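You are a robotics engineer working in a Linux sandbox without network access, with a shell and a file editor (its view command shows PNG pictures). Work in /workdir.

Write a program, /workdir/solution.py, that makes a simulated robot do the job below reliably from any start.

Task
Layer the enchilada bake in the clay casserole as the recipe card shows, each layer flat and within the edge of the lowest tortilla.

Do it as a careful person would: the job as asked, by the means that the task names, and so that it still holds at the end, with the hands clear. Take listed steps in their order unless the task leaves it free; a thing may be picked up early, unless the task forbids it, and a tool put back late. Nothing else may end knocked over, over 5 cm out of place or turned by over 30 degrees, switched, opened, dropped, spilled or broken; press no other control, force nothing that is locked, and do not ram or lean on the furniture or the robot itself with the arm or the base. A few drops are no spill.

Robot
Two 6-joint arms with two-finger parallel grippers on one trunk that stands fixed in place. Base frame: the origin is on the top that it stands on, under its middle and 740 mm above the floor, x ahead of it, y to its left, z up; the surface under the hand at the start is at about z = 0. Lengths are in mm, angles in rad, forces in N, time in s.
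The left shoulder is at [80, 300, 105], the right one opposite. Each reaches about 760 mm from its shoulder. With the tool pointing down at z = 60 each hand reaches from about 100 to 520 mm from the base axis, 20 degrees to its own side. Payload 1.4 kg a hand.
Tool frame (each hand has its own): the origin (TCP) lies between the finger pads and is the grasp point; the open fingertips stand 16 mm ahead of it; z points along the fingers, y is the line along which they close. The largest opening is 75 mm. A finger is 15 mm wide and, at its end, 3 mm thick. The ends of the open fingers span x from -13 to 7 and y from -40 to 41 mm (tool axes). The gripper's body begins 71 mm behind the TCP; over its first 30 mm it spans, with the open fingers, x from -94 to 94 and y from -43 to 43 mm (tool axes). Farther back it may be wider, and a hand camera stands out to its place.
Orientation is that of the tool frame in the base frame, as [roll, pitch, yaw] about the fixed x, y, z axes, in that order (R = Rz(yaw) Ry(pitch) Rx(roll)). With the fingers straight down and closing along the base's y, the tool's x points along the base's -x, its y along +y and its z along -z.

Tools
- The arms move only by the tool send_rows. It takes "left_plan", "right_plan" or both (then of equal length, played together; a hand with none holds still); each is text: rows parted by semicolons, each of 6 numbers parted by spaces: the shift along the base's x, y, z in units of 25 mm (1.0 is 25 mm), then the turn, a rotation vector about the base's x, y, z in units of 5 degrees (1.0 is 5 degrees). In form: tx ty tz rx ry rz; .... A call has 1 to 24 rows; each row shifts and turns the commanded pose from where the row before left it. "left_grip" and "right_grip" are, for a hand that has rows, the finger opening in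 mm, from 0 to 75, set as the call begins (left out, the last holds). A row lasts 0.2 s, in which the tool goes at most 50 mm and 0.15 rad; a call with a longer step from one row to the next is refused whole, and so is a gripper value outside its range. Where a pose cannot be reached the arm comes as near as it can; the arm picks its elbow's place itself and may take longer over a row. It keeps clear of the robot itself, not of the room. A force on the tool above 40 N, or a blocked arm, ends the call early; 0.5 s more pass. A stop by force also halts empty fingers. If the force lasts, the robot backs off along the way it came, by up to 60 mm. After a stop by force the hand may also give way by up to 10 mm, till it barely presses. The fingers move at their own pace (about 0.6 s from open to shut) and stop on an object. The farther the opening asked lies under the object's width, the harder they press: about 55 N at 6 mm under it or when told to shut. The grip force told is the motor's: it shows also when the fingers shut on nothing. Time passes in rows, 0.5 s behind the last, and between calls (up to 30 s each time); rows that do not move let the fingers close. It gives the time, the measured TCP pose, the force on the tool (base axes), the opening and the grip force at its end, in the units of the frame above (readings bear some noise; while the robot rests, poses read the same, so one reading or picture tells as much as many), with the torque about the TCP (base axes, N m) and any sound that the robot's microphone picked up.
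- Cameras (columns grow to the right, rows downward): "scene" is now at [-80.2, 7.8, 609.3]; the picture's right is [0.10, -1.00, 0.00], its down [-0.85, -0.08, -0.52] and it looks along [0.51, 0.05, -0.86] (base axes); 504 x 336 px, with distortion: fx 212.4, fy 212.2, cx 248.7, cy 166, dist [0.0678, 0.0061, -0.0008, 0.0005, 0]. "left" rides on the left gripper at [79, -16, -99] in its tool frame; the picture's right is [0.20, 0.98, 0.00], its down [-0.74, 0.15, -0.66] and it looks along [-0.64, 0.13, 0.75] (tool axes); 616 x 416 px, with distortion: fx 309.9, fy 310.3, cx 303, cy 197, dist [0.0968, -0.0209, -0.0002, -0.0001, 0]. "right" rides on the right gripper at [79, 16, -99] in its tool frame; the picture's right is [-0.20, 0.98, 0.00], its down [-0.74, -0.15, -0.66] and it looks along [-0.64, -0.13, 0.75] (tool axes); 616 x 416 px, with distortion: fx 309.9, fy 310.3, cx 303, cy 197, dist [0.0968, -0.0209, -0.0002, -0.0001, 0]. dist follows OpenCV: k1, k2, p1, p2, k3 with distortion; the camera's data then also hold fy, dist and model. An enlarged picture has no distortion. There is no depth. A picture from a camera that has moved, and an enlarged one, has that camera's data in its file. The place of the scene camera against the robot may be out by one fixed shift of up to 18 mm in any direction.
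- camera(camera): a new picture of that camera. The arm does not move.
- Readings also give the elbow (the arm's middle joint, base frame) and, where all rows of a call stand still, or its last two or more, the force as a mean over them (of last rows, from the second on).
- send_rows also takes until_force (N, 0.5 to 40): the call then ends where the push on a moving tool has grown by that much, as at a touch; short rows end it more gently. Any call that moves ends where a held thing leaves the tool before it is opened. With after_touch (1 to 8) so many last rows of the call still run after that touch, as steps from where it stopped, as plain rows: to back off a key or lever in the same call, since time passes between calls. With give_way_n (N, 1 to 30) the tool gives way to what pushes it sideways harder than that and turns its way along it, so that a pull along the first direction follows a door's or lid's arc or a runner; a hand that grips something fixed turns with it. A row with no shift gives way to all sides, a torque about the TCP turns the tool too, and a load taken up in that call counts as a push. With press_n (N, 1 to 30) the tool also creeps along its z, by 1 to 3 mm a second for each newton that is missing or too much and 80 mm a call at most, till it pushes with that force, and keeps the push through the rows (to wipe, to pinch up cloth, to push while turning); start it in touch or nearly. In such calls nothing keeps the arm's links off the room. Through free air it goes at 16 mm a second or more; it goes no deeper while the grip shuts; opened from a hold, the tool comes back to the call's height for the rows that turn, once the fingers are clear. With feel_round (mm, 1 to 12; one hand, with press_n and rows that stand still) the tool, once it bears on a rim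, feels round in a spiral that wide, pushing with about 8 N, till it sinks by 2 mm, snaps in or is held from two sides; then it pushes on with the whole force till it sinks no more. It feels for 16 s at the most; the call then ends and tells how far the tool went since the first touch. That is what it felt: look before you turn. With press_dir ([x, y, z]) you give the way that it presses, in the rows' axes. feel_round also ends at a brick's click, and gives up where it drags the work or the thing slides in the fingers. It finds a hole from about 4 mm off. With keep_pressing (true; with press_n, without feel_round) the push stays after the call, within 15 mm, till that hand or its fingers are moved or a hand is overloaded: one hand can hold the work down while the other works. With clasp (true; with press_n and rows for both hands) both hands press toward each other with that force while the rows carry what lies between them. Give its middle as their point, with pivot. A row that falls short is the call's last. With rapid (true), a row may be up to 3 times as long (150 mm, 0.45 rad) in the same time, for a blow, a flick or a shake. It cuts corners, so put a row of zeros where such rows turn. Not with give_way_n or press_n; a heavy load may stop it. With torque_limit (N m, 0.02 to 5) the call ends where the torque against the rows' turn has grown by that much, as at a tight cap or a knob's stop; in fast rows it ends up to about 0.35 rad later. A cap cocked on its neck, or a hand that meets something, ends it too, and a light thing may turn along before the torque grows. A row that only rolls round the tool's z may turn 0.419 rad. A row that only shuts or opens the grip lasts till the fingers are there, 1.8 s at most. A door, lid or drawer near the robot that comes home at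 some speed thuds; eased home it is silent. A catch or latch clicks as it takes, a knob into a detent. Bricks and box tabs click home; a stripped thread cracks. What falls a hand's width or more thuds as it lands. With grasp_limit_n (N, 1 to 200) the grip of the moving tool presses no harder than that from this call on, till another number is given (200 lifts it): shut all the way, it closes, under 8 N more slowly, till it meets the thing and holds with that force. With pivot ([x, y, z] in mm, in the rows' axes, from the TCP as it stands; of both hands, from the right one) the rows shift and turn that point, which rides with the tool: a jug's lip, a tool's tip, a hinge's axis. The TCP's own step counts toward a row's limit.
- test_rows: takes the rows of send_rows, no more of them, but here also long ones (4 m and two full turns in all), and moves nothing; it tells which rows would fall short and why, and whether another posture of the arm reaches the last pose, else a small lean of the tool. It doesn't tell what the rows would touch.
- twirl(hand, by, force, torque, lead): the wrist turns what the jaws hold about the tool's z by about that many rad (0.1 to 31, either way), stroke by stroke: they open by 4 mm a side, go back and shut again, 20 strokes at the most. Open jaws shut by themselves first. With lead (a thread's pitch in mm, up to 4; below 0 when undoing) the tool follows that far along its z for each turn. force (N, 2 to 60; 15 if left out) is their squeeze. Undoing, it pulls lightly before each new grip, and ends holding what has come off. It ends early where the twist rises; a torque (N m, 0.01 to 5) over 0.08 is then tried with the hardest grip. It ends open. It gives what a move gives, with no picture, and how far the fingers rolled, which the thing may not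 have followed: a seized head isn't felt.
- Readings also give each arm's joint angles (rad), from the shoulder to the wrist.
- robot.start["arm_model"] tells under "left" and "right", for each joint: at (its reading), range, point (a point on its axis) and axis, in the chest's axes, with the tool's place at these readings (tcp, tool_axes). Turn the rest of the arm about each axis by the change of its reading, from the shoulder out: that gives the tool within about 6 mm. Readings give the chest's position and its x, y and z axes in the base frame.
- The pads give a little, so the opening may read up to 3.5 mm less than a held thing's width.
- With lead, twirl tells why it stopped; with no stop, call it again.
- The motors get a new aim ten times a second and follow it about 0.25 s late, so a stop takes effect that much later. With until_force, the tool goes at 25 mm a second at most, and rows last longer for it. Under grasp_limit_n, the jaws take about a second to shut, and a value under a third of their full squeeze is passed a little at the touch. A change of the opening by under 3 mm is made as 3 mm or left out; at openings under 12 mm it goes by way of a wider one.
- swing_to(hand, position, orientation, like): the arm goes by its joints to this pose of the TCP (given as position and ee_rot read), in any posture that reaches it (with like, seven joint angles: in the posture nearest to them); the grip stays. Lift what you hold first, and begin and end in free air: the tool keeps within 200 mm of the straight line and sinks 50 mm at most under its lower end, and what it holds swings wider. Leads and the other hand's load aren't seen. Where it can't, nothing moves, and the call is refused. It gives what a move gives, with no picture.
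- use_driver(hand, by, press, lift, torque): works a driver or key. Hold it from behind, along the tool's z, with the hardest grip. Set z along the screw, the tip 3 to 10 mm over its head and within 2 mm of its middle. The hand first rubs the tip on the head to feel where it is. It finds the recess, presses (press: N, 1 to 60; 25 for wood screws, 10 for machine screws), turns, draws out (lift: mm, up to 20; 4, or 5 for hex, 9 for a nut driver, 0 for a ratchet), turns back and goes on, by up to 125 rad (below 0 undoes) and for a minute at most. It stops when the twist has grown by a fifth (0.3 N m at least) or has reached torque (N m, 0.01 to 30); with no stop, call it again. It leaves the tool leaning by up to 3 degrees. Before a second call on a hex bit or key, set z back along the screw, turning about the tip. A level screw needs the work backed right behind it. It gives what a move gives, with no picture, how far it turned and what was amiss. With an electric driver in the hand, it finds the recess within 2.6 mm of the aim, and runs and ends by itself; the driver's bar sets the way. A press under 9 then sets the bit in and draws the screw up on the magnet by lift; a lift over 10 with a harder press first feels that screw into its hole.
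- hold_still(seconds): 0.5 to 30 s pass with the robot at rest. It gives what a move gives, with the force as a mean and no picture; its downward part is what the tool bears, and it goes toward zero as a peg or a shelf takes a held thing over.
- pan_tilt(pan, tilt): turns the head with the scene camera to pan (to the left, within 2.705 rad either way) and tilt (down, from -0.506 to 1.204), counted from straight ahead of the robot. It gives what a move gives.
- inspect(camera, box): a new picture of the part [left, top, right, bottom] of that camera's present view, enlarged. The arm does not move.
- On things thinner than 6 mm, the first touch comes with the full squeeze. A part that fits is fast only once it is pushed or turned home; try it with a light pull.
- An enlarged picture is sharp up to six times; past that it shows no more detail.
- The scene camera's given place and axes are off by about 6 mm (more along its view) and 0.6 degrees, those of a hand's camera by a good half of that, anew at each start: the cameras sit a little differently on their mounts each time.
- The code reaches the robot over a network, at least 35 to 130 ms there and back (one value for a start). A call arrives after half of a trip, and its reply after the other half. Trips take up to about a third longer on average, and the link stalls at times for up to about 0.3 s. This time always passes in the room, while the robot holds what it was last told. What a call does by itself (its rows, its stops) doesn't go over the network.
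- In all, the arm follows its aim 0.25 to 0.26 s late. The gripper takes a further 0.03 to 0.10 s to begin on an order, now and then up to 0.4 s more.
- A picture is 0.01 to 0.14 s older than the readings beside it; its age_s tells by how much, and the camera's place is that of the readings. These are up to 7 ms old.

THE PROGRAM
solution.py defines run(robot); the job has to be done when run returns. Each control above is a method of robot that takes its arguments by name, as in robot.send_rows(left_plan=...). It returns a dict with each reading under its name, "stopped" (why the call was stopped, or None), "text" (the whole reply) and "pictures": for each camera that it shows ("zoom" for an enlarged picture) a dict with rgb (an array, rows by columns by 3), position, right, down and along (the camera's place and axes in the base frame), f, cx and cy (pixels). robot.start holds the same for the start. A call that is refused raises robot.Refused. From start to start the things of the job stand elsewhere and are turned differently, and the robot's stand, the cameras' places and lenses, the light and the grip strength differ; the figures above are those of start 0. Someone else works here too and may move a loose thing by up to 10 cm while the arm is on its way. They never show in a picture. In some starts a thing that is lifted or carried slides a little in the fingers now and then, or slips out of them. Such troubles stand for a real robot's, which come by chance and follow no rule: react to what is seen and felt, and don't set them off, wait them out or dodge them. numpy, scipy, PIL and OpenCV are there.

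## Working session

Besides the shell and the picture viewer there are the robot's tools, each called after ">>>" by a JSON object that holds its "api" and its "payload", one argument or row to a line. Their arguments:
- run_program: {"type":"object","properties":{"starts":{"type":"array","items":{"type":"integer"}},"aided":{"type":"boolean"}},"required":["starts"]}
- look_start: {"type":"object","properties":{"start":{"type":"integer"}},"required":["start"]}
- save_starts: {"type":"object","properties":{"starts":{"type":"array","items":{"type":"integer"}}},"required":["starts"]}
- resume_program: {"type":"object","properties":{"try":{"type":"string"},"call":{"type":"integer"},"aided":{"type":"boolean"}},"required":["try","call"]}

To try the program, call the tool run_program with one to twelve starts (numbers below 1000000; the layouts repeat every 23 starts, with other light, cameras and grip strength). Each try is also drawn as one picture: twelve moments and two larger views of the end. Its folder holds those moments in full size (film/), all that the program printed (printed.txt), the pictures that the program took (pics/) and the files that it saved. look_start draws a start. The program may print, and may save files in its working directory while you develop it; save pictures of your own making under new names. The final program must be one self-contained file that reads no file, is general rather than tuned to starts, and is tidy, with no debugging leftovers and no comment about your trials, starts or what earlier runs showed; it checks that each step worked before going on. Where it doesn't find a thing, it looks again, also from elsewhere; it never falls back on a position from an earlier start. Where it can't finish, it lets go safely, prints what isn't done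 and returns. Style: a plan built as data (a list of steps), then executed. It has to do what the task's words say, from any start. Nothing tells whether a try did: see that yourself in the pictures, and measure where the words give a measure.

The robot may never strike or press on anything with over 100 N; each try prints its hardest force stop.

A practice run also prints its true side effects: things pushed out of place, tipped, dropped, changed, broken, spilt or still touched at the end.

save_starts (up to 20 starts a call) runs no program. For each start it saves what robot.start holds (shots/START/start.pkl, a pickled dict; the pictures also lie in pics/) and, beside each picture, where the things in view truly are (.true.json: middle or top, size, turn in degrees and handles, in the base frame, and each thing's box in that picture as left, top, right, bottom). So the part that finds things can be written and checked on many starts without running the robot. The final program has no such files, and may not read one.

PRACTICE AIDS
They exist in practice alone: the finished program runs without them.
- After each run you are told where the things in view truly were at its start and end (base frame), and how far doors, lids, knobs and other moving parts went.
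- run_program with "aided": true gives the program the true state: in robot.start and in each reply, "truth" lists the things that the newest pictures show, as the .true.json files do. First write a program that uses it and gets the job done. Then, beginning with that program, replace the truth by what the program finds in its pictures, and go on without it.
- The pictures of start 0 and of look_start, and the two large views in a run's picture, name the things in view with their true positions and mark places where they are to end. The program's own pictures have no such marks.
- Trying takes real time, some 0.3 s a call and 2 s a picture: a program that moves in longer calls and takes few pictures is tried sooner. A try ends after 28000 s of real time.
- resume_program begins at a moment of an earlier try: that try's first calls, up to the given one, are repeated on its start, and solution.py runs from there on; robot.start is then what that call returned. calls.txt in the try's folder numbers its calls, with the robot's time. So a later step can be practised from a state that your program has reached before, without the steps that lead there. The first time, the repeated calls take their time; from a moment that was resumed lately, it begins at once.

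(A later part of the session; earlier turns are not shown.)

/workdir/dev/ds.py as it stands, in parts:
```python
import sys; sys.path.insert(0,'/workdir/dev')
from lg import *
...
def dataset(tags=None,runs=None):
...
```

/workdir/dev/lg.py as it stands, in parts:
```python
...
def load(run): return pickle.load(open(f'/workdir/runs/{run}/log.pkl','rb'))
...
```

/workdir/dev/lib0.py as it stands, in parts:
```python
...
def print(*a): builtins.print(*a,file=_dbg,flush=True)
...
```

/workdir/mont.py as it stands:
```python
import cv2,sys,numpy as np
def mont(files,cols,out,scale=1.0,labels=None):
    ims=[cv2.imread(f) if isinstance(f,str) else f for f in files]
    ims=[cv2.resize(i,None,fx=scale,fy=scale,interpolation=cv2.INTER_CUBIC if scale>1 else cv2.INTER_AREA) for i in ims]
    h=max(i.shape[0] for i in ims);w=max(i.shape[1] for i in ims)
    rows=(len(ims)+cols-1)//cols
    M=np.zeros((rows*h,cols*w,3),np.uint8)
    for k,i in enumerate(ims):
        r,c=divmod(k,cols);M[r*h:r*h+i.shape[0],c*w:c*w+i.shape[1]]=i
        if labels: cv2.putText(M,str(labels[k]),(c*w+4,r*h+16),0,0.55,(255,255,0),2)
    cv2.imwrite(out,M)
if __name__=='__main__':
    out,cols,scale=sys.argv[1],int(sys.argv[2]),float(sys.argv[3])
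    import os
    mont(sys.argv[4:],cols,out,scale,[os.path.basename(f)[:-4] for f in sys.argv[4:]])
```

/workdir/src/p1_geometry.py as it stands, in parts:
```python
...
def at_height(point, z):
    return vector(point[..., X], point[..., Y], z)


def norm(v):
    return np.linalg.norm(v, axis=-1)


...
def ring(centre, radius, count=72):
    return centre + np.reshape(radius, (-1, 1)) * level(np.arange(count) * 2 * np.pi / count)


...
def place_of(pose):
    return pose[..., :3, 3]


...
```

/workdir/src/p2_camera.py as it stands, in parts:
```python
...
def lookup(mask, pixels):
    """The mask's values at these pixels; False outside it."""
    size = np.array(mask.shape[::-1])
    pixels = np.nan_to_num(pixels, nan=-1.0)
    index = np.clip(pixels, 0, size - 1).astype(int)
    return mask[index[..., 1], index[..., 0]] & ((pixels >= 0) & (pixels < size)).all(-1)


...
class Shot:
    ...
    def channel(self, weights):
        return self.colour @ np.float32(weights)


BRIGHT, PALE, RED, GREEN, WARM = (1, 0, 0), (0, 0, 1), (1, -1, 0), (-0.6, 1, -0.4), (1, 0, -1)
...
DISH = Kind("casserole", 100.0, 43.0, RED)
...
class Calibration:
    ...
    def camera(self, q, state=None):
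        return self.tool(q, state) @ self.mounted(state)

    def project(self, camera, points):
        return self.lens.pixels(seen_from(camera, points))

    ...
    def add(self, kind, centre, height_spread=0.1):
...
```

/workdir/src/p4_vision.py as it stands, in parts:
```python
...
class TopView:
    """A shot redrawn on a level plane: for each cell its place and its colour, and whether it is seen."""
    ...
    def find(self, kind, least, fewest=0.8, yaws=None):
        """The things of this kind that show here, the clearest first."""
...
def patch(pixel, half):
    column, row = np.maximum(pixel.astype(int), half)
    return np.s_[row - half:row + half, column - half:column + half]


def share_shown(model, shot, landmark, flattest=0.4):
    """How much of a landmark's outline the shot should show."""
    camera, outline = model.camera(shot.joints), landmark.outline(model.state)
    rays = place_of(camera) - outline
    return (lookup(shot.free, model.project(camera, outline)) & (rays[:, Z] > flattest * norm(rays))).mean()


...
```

View /workdir/tmp/m.png

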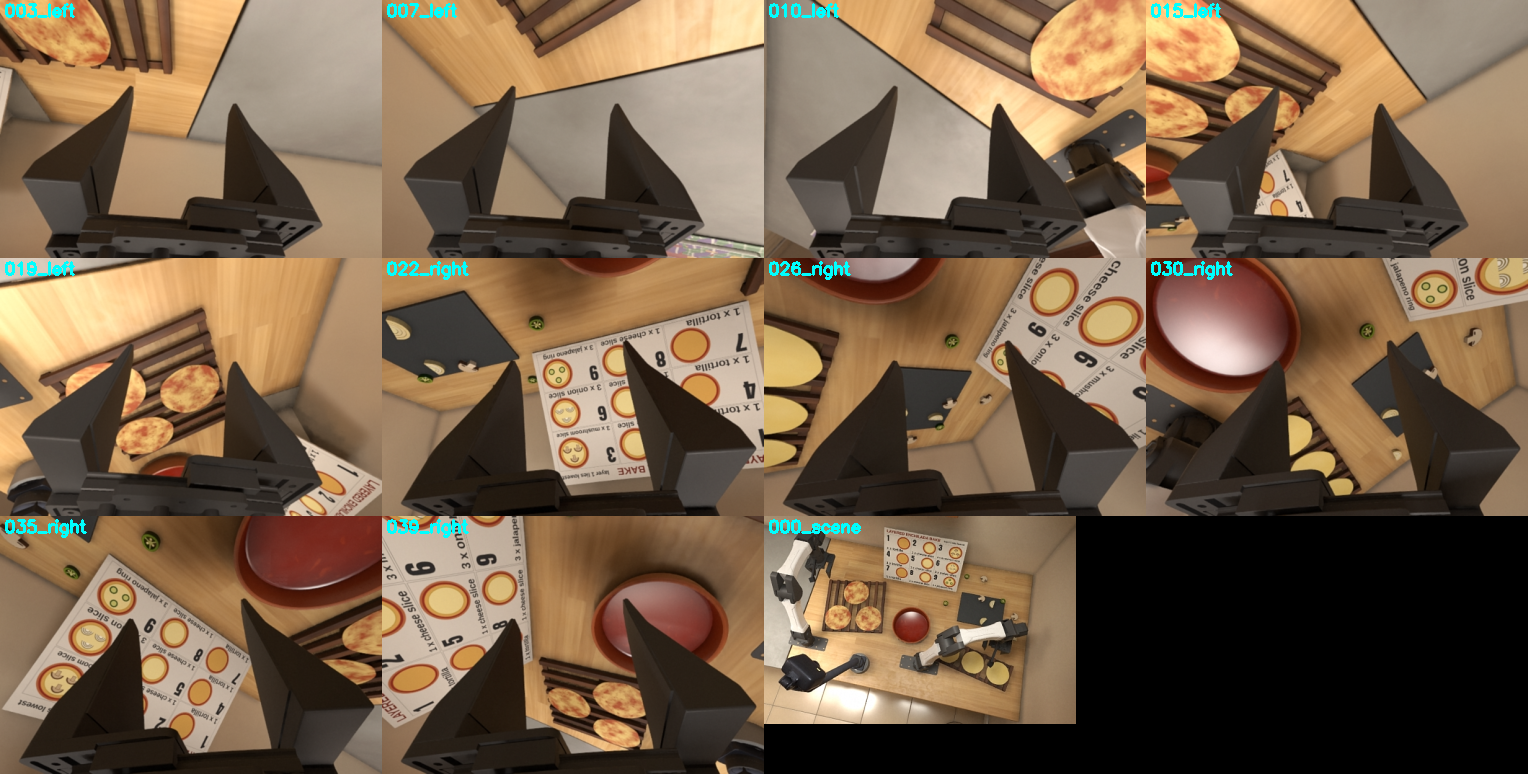

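```bash
cd /workdir && cat > an23.py <<'EOF'
import sys; sys.path.insert(0,'/workdir/dev')
from ds import *
for run,m,sh,x,T in dataset():
    if x['tag']!='survey' and x['i']%3: continue
    d=np.array([t for t in T if 'cass' in t['name']][0]['centre']); d[2]=43
    l=m.add(DISH,d); share=share_shown(m,sh,l)
    eye=place_of(m.camera(sh.joints))
    S=TopView(m,sh,at_height(eye,43),500,6,0.4).find(DISH,0.2,0.6)
    out=[]
    for s in S:
        px=m.project(m.camera(sh.joints),ring(s.centre,97,36)); ok=lookup(sh.free,px)
        red=map_coordinates(sh.channel(RED),px[ok].T[::-1],order=1)
        out.append((int(norm(s.centre-d)),round(float(s.score),2),round(float(np.median(sh.channel(RED)[patch(s.pixel,12)])),2),round(float(np.median(red)),2)))
    if share>0.4 or out: print(run[9:],x['h'][0],x['tag'][:4],'share %.2f'%share,out)
EOF
python3 an23.py 2>&1 | awk 'NR<=110' | cut -c1-150; for r in 011_start12 011_start4 011_start7 012_start12; do echo $r; grep -E "RESULT|MISS|==" runs/$r/dbg.txt | cut -c1-130 | head -12; done
```

```text
numpy/_core/fromnumeric.py:3860: RuntimeWarning: Mean o
  return _methods._mean(a, axis=axis, dtype=dtype,
numpy/_core/_methods.py:144: RuntimeWarning: invalid va
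  ret = ret.dtype.type(ret / rcount)
0 l surv share 0.50 [(3, 0.48, 1.01, 0.64), (251, 0.21, 0.27, 0.32)]
0 l surv share 0.18 [(271, 0.2, 0.07, 0.08)]
0 l surv share 0.29 [(1, 0.31, 0.76, 0.66)]
0 l surv share 0.81 [(4, 0.54, 0.19, 0.62), (319, 0.27, 0.12, 0.19), (233, 0.26, 0.08, 0.19)]
0 l surv share 0.86 [(2, 0.53, 1.01, 0.56), (214, 0.22, 0.08, 0.09)]
0 r surv share 0.00 [(171, 0.2, 0.27, 0.21)]
0 r surv share 0.10 [(342, 0.21, 0.17, 0.22), (75, 0.21, 0.17, 0.51)]
0 r surv share 0.19 [(311, 0.2, 0.1, 0.22)]
0 r chee share 0.60 [(7, 0.48, 0.66, 0.55)]
0 r chee share 0.00 [(333, 0.22, 0.14, 0.1)]
1 l surv share 0.01 [(276, 0.21, 0.31, 0.38)]
1 l surv share 0.00 [(268, 0.2, 0.3, 0.37)]
1 l surv share 0.15 [(379, 0.27, 0.13, 0.15)]
1 l surv share 0.69 [(5, 0.5, 1.0, 0.74), (259, 0.23, 0.14, 0.28)]
1 r surv share 0.25 [(395, 0.24, 0.19, 0.25), (293, 0.2, 0.1, 0.19)]
1 r surv share 0.57 [(5, 0.44, 0.71, 0.81), (269, 0.22, 0.11, 0.22)]
1 r chee share 0.38 [(1, 0.36, 0.88, 0.64), (344, 0.26, 0.1, 0.11), (362, 0.25, 0.09, 0.12), (383, 0.21, 0.12, 0.2)]
2 l surv share 0.33 [(3, 0.34, 0.85, 0.75)]
2 l surv share 0.29 [(3, 0.32, 0.52, 0.81)]
2 l surv share 0.47 [(5, 0.37, 0.99, 0.68), (352, 0.26, 0.15, 0.21)]
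2 l surv share 0.72 [(3, 0.54, 1.02, 0.59), (246, 0.24, 0.24, 0.27)]
2 r surv share 0.00 [(181, 0.21, 0.18, 0.18)]
2 r surv share 0.49 [(49, 0.22, 0.97, 0.49)]
2 r chee share 0.43 [(2, 0.42, 1.03, 0.69), (327, 0.24, 0.01, 0.02), (280, 0.21, -0.0, 0.2)]
2 r chee share 0.00 [(164, 0.2, 0.22, 0.19)]
3 r surv share 0.19 [(338, 0.21, 0.09, 0.13), (334, 0.2, 0.09, 0.28)]
3 r surv share 0.32 [(4, 0.33, 0.19, 0.71)]
3 r surv share 0.46 [(5, 0.49, 0.19, 0.66), (486, 0.22, 0.11, 0.28)]
3 r surv share 0.47 [(3, 0.44, 0.9, 0.67), (322, 0.22, 0.09, 0.18)]
3 r surv share 0.76 [(8, 0.51, 0.19, 0.49), (497, 0.2, 0.11, 0.43), (487, 0.2, 0.09, 0.09)]
6 l surv share 0.33 [(3, 0.33, 0.83, 0.7), (356, 0.25, 0.11, 0.22), (309, 0.21, 0.21, 0.18), (167, 0.2, 0.32, 0.32)]
6 l surv share 0.00 [(166, 0.21, 0.32, 0.32)]
6 l surv share 0.36 [(2, 0.39, 0.27, 0.7)]
6 l surv share 0.54 [(4, 0.43, 1.05, 0.6), (363, 0.25, 0.11, 0.23), (286, 0.25, 0.12, 0.28), (340, 0.22, 0.11, 0.12)]
6 l surv share 0.64 [(4, 0.53, 0.98, 0.65), (258, 0.23, 0.19, 0.28), (494, 0.21, 0.11, 0.14), (374, 0.21, 0.11, 0.11)]
6 r surv share 0.00 [(207, 0.22, 0.07, 0.26)]
6 r chee share 0.65 [(3, 0.54, 0.89, 0.61), (337, 0.24, 0.1, 0.18), (351, 0.22, 0.09, 0.13)]
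6 r chee share 0.00 [(202, 0.23, 0.08, 0.26), (291, 0.2, 0.1, 0.16)]
7 l surv share 0.26 [(2, 0.27, 0.32, 0.66), (256, 0.21, 0.24, 0.31), (332, 0.21, 0.16, 0.13)]
7 l surv share 0.00 [(345, 0.23, 0.05, 0.06)]
7 l surv share 0.36 [(2, 0.4, 0.18, 0.65)]
7 l surv share 0.40 [(1, 0.34, 0.97, 0.51), (386, 0.27, 0.05, 0.2), (305, 0.21, 0.06, 0.18), (361, 0.21, 0.05, 0.07)]
7 l surv share 0.60 [(3, 0.56, 0.93, 0.61), (517, 0.21, 0.05, 0.09)]
7 r surv share 0.03 [(404, 0.22, 0.21, 0.22)]
7 r surv share 0.04 [(58, 0.24, 0.81, 0.49)]
7 r chee share 0.25 [(355, 0.24, 0.09, 0.11), (15, 0.24, 0.9, 0.56), (274, 0.23, 0.04, 0.25)]
7 r chee share 0.00 [(493, 0.22, 0.13, 0.27)]
7 r chee share 0.00 [(343, 0.2, 0.04, 0.28)]
7 r chee share 0.00 [(490, 0.21, 0.17, 0.31)]
8 l surv share 0.24 [(313, 0.25, 0.24, 0.24), (3, 0.24, 1.01, 0.84)]
8 l surv share 0.32 [(39, 0.29, 0.22, 0.53), (319, 0.21, 0.09, 0.12)]
8 l surv share 0.64 [(7, 0.54, 0.98, 0.78)]
8 r surv share 0.29 [(4, 0.27, 0.17, 0.93), (350, 0.22, 0.16, 0.14), (177, 0.22, 0.24, 0.23)]
8 r surv share 0.31 [(4, 0.29, 0.92, 0.96), (219, 0.21, 0.05, 0.11)]
8 r chee share 0.42 [(2, 0.42, 0.98, 0.64), (221, 0.23, 0.04, 0.23), (235, 0.22, 0.04, 0.2)]
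8 r chee share 0.00 [(149, 0.21, 0.23, 0.23)]
8 r chee share 0.00 [(303, 0.22, 0.03, 0.22)]
8 r chee share 0.00 [(422, 0.22, 0.11, 0.26)]
9 l surv share 0.39 [(3, 0.37, 1.06, 0.8), (294, 0.29, 0.27, 0.36), (274, 0.21, 0.36, 0.43), (349, 0.21, 0.17, 0.22)]
9 l surv share 0.00 [(315, 0.22, 0.16, 0.18)]
9 l surv share 0.32 [(2, 0.35, 0.6, 0.74)]
9 l surv share 0.68 [(4, 0.54, 1.16, 0.71), (356, 0.26, 0.17, 0.29), (327, 0.25, 0.17, 0.19)]
9 l surv share 0.81 [(1, 0.47, 1.1, 0.61), (244, 0.22, 0.18, 0.21)]
9 r surv share 0.00 [(340, 0.24, 0.21, 0.16), (226, 0.21, 0.1, 0.15)]
9 r surv share 0.10 [(229, 0.21, 0.12, 0.29), (198, 0.2, 0.2, 0.24)]
9 r chee share 0.40 [(4, 0.4, 0.93, 0.64), (292, 0.22, 0.11, 0.25), (237, 0.2, 0.11, 0.24)]
9 r chee share 0.00 [(163, 0.26, 0.3, 0.29), (284, 0.2, 0.11, 0.17)]
9 r chee share 0.00 [(303, 0.23, nan, 0.33)]
10 l surv share 0.10 [(356, 0.26, 0.11, 0.23)]
10 l surv share 0.24 [(361, 0.22, 0.09, 0.13)]
10 l surv share 0.62 [(6, 0.54, 0.97, 0.77), (241, 0.23, 0.2, 0.28)]
10 r surv share 0.15 [(172, 0.21, 0.33, 0.31)]
10 r surv share 0.29 [(52, 0.33, 0.24, 0.61), (372, 0.25, 0.23, 0.25)]
10 r surv share 0.56 [(5, 0.46, 0.87, 0.91), (393, 0.23, 0.14, 0.17), (247, 0.21, 0.14, 0.17)]
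10 r chee share 0.38 [(4, 0.39, 0.96, 0.79), (317, 0.21, 0.35, 0.28), (211, 0.2, 0.32, 0.32)]
10 r chee share 0.00 [(288, 0.2, 0.14, 0.24)]
12 l surv share 0.12 [(352, 0.26, 0.22, 0.24)]
12 l surv share 0.00 [(260, 0.22, 0.29, 0.29)]
12 l surv share 0.29 [(267, 0.26, 0.08, 0.14), (359, 0.22, 0.07, 0.09), (305, 0.2, 0.25, 0.34)]
12 l surv share 0.68 [(5, 0.56, 0.95, 0.7), (241, 0.28, 0.2, 0.27)]
12 r surv share 0.19 [(379, 0.23, 0.2, 0.24)]
12 r surv share 0.49 [(4, 0.43, 0.9, 0.89)]
12 r chee share 0.26 [(5, 0.28, 0.97, 0.64), (263, 0.2, 0.1, 0.17)]
12 r chee share 0.00 [(475, 0.26, 0.0, 0.44), (241, 0.2, 0.03, 0.27)]
12 r chee share 0.00 [(312, 0.22, 0.05, 0.27)]
15 l surv share 0.42 [(2, 0.41, 0.92, 0.65), (228, 0.21, 0.32, 0.27), (276, 0.21, 0.15, 0.14)]
15 l surv share 0.00 [(142, 0.21, 0.22, 0.27)]
15 l surv share 0.33 [(3, 0.35, 0.63, 0.7)]
15 l surv share 0.78 [(3, 0.53, 1.0, 0.58), (336, 0.26, 0.21, 0.19), (310, 0.21, 0.05, 0.07)]
15 l surv share 0.83 [(1, 0.49, 0.97, 0.48), (229, 0.22, 0.14, 0.1)]
15 r surv share 0.17 [(215, 0.25, 0.01, 0.31), (360, 0.21, 0.15, 0.2), (203, 0.2, 0.14, 0.23)]
15 r chee share 0.47 [(4, 0.45, 0.89, 0.63), (307, 0.22, 0.05, 0.06)]
15 r chee share 0.42 [(3, 0.4, 0.84, 0.61), (282, 0.22, 0.06, 0.26), (312, 0.22, 0.05, 0.07)]
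17 l surv share 0.21 [(425, 0.21, 0.2, 0.21), (274, 0.21, 0.21, 0.26), (366, 0.21, 0.22, 0.17)]
17 l surv share 0.38 [(3, 0.4, 0.34, 0.65), (212, 0.21, 0.27, 0.21)]
17 l surv share 0.43 [(2, 0.36, 1.03, 0.46), (391, 0.23, 0.23, 0.21)]
17 l surv share 0.53 [(3, 0.48, 0.92, 0.58)]
17 r chee share 0.36 [(2, 0.35, 0.83, 0.71), (371, 0.22, 0.01, 0.02)]
17 r chee share 0.00 [(337, 0.21, 0.02, 0.06)]
011_start12
== tort t 62.0
MISSED
== chee t 120.2
MISSED
== mush t 152.9
   RESULT (array([ 279., -253.,   -2.]), 0)
011_start4
== tort t 65.8
MISSED
== chee t 94.8
   RESULT chee [ 4.5 -2.3  1. ] z 8.0 11.0 [8.0, 8.0, 8.0, 9.0] 1.0
== mush t 147.0
   RESULT (array([0., 1., 5.]), 0)
   RESULT (array([-1.5,  2.4,  5. ]), 0)
   RESULT (array([0.5, 2.6, 6. ]), 1)
== tort t 248.8
   RESULT tort [ 7.6 -2.  -2. ] z 17.0 23.0 [14.0, 12.0, 17.0, 13.0] 1.0
== chee t 295.1
MISSED
011_start7
== tort t 62.7
   RESULT tort [-0.7 -9.2  2. ] z 9.0 16.0 [10.0, 9.0, 12.0, 8.0] 1.0
== chee t 107.2
   RESULT chee [ 4.  -3.6  1. ] z 10.0 13.0 [11.0, 10.0, 11.0, 11.0] 1.0
== mush t 155.6
    arm.swing(route(arm, room, arm.model.joints(pose) if pose.ndim == 2 else pose, opening, floor), pace, **kw)
012_start12
```

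```bash
cd /workdir && python3 - <<'EOF'
import sys; sys.path.insert(0,'/workdir/dev')
from ds import *
from mont import mont
D=pickle.load(open('tmp/cal13.pkl','rb'))
st,S,T=D['013_start0']
f=[x['file'] for x in S if x['tag']=='chee'][:2]+[x['file'] for x in S if x['tag']=='tort'][:1]+[x['file'] for x in S if x['tag']=='pre'][:2]+[x['file'] for x in S if x['tag']=='close'][1:2]
mont(f,3,'tmp/m.png',0.85)
EOF
grep -v "fit " runs/011_start4/dbg.txt | sed -n '12,52p' | cut -c1-220
```

```text
== chee t 94.8
   slats 0.0 (np.float64(-13.5), np.float64(0.18209595430357067)) centre [237.4 -86.7  19. ] [237.0, -86.0, 19.0]
   edge 1.6480083874902456 [ 15.3  57.  -90. ]
   pre [0.4 0.7 1.9]
   in [ 1.1  0.8 -0.5] [-1.3 -2.5  1.1]
   shut 1.7 [ 1.4  1.3 -0.6] [-1.3 -0.4  2.3]
   sheet moved [-0.4 -1.3  2. ]
   up 1.7 [235.  -87.5 129.1]
   lay [ 63.9  58.  -90. ]
    over tip [ 29.8  -0.2 144.8] centre [ 38.9  -2.1 104. ] corners [[44.0, -53.0, 82.0], [47.0, 21.0, 54.0], [33.0, 49.0, 126.0], [26.0, -25.0, 153.0]] 0.29
    mid tip [ 4.9 -0.7 53.8] centre [16.5 -1.9 21. ] corners [[21.0, -52.0, 1.0], [52.0, 20.0, 1.0], [5.0, 49.0, 37.0], [1.0, -25.0, 62.0]] 0.59
    low tip [-34.1  -0.4   9.5] centre [ 5.4 -1.8  3. ] corners [[27.0, -53.0, 1.0], [56.0, 20.0, 1.0], [-18.0, 49.0, 2.0], [-40.0, -25.0, 17.0]] 1.0
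   RESULT chee [ 4.5 -2.3  1. ] z 8.0 11.0 [8.0, 8.0, 8.0, 9.0] 1.0
== mush t 147.0
  mush [ 402. -103.   13.] -39.0 0 right hd [322.5  74.    1.5] spare 0.47 clear 46 -2.1807274153917775
   in [-0.  -1.  -0.8] [-0.4  0.7  3.3]
   shut 30.6 6.5 159.6
   up 30.3 (array([1.8, 0.5, 2.2]), 1, -41.0)
   put [60. 74.] spare 0.24 clear 16 -1.9232113731340965
   down [-0.9  0.8  1.9] [-1.4 -2.6 -0.7] 30.3
   RESULT (array([0., 1., 5.]), 0)
  mush [420.  67.   5.] -170.0 0 right hd [ 7.5 74.   2.5] spare 0.27 clear 19 -2.1458208303518913
   in [-1.1 -0.7  1.3] [-0.5 -2.6  2.3]
   shut 30.6 3.3 196.7
   up 30.6 (array([-0.8, -0.6,  0.2]), 0, -170.0)
   put [60. 74.] spare 0.16 clear 19 -1.8455613468818646
   down [-0.   2.   1.1] [ -4.8 -10.4  -2.5] 30.9
   RESULT (array([-1.5,  2.4,  5. ]), 0)
  mush [ 431. -189.   13.] 124.0 0 right hd [307.5  74.    3.5] spare 0.48 clear 55 -2.110914245312005
   in [-0.1  0.3  0.8] [0.7 0.6 1.6]
   shut 28.6 6.4 227.5
   up 28.6 (array([1. , 0.3, 2. ]), 0, 125.0)
   put [10. 74.] spare 0.30 clear 20 -2.050401039463842
   down [0.9 0.2 0.2] [1.2 6.2 4.8] 28.6
   RESULT (array([0.5, 2.6, 6. ]), 1)
== tort t 248.8
   slats 6.000000000000001 (np.float64(-4.850000000000001), np.float64(0.2685797074370826)) centre [426.6 462.6  19. ] [430.0, 467.0, 19.0]
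   edge -0.17678013711535423 [ 10.3  57.  -90. ]
   pre [-0.9 -0.8  0.5]
   in [-0.2  2.9  1.4] [-1.4  1.7  1.5]
   shut 1.7 [0.1 3.  1. ] [-0.8  0.4  1.5]
```

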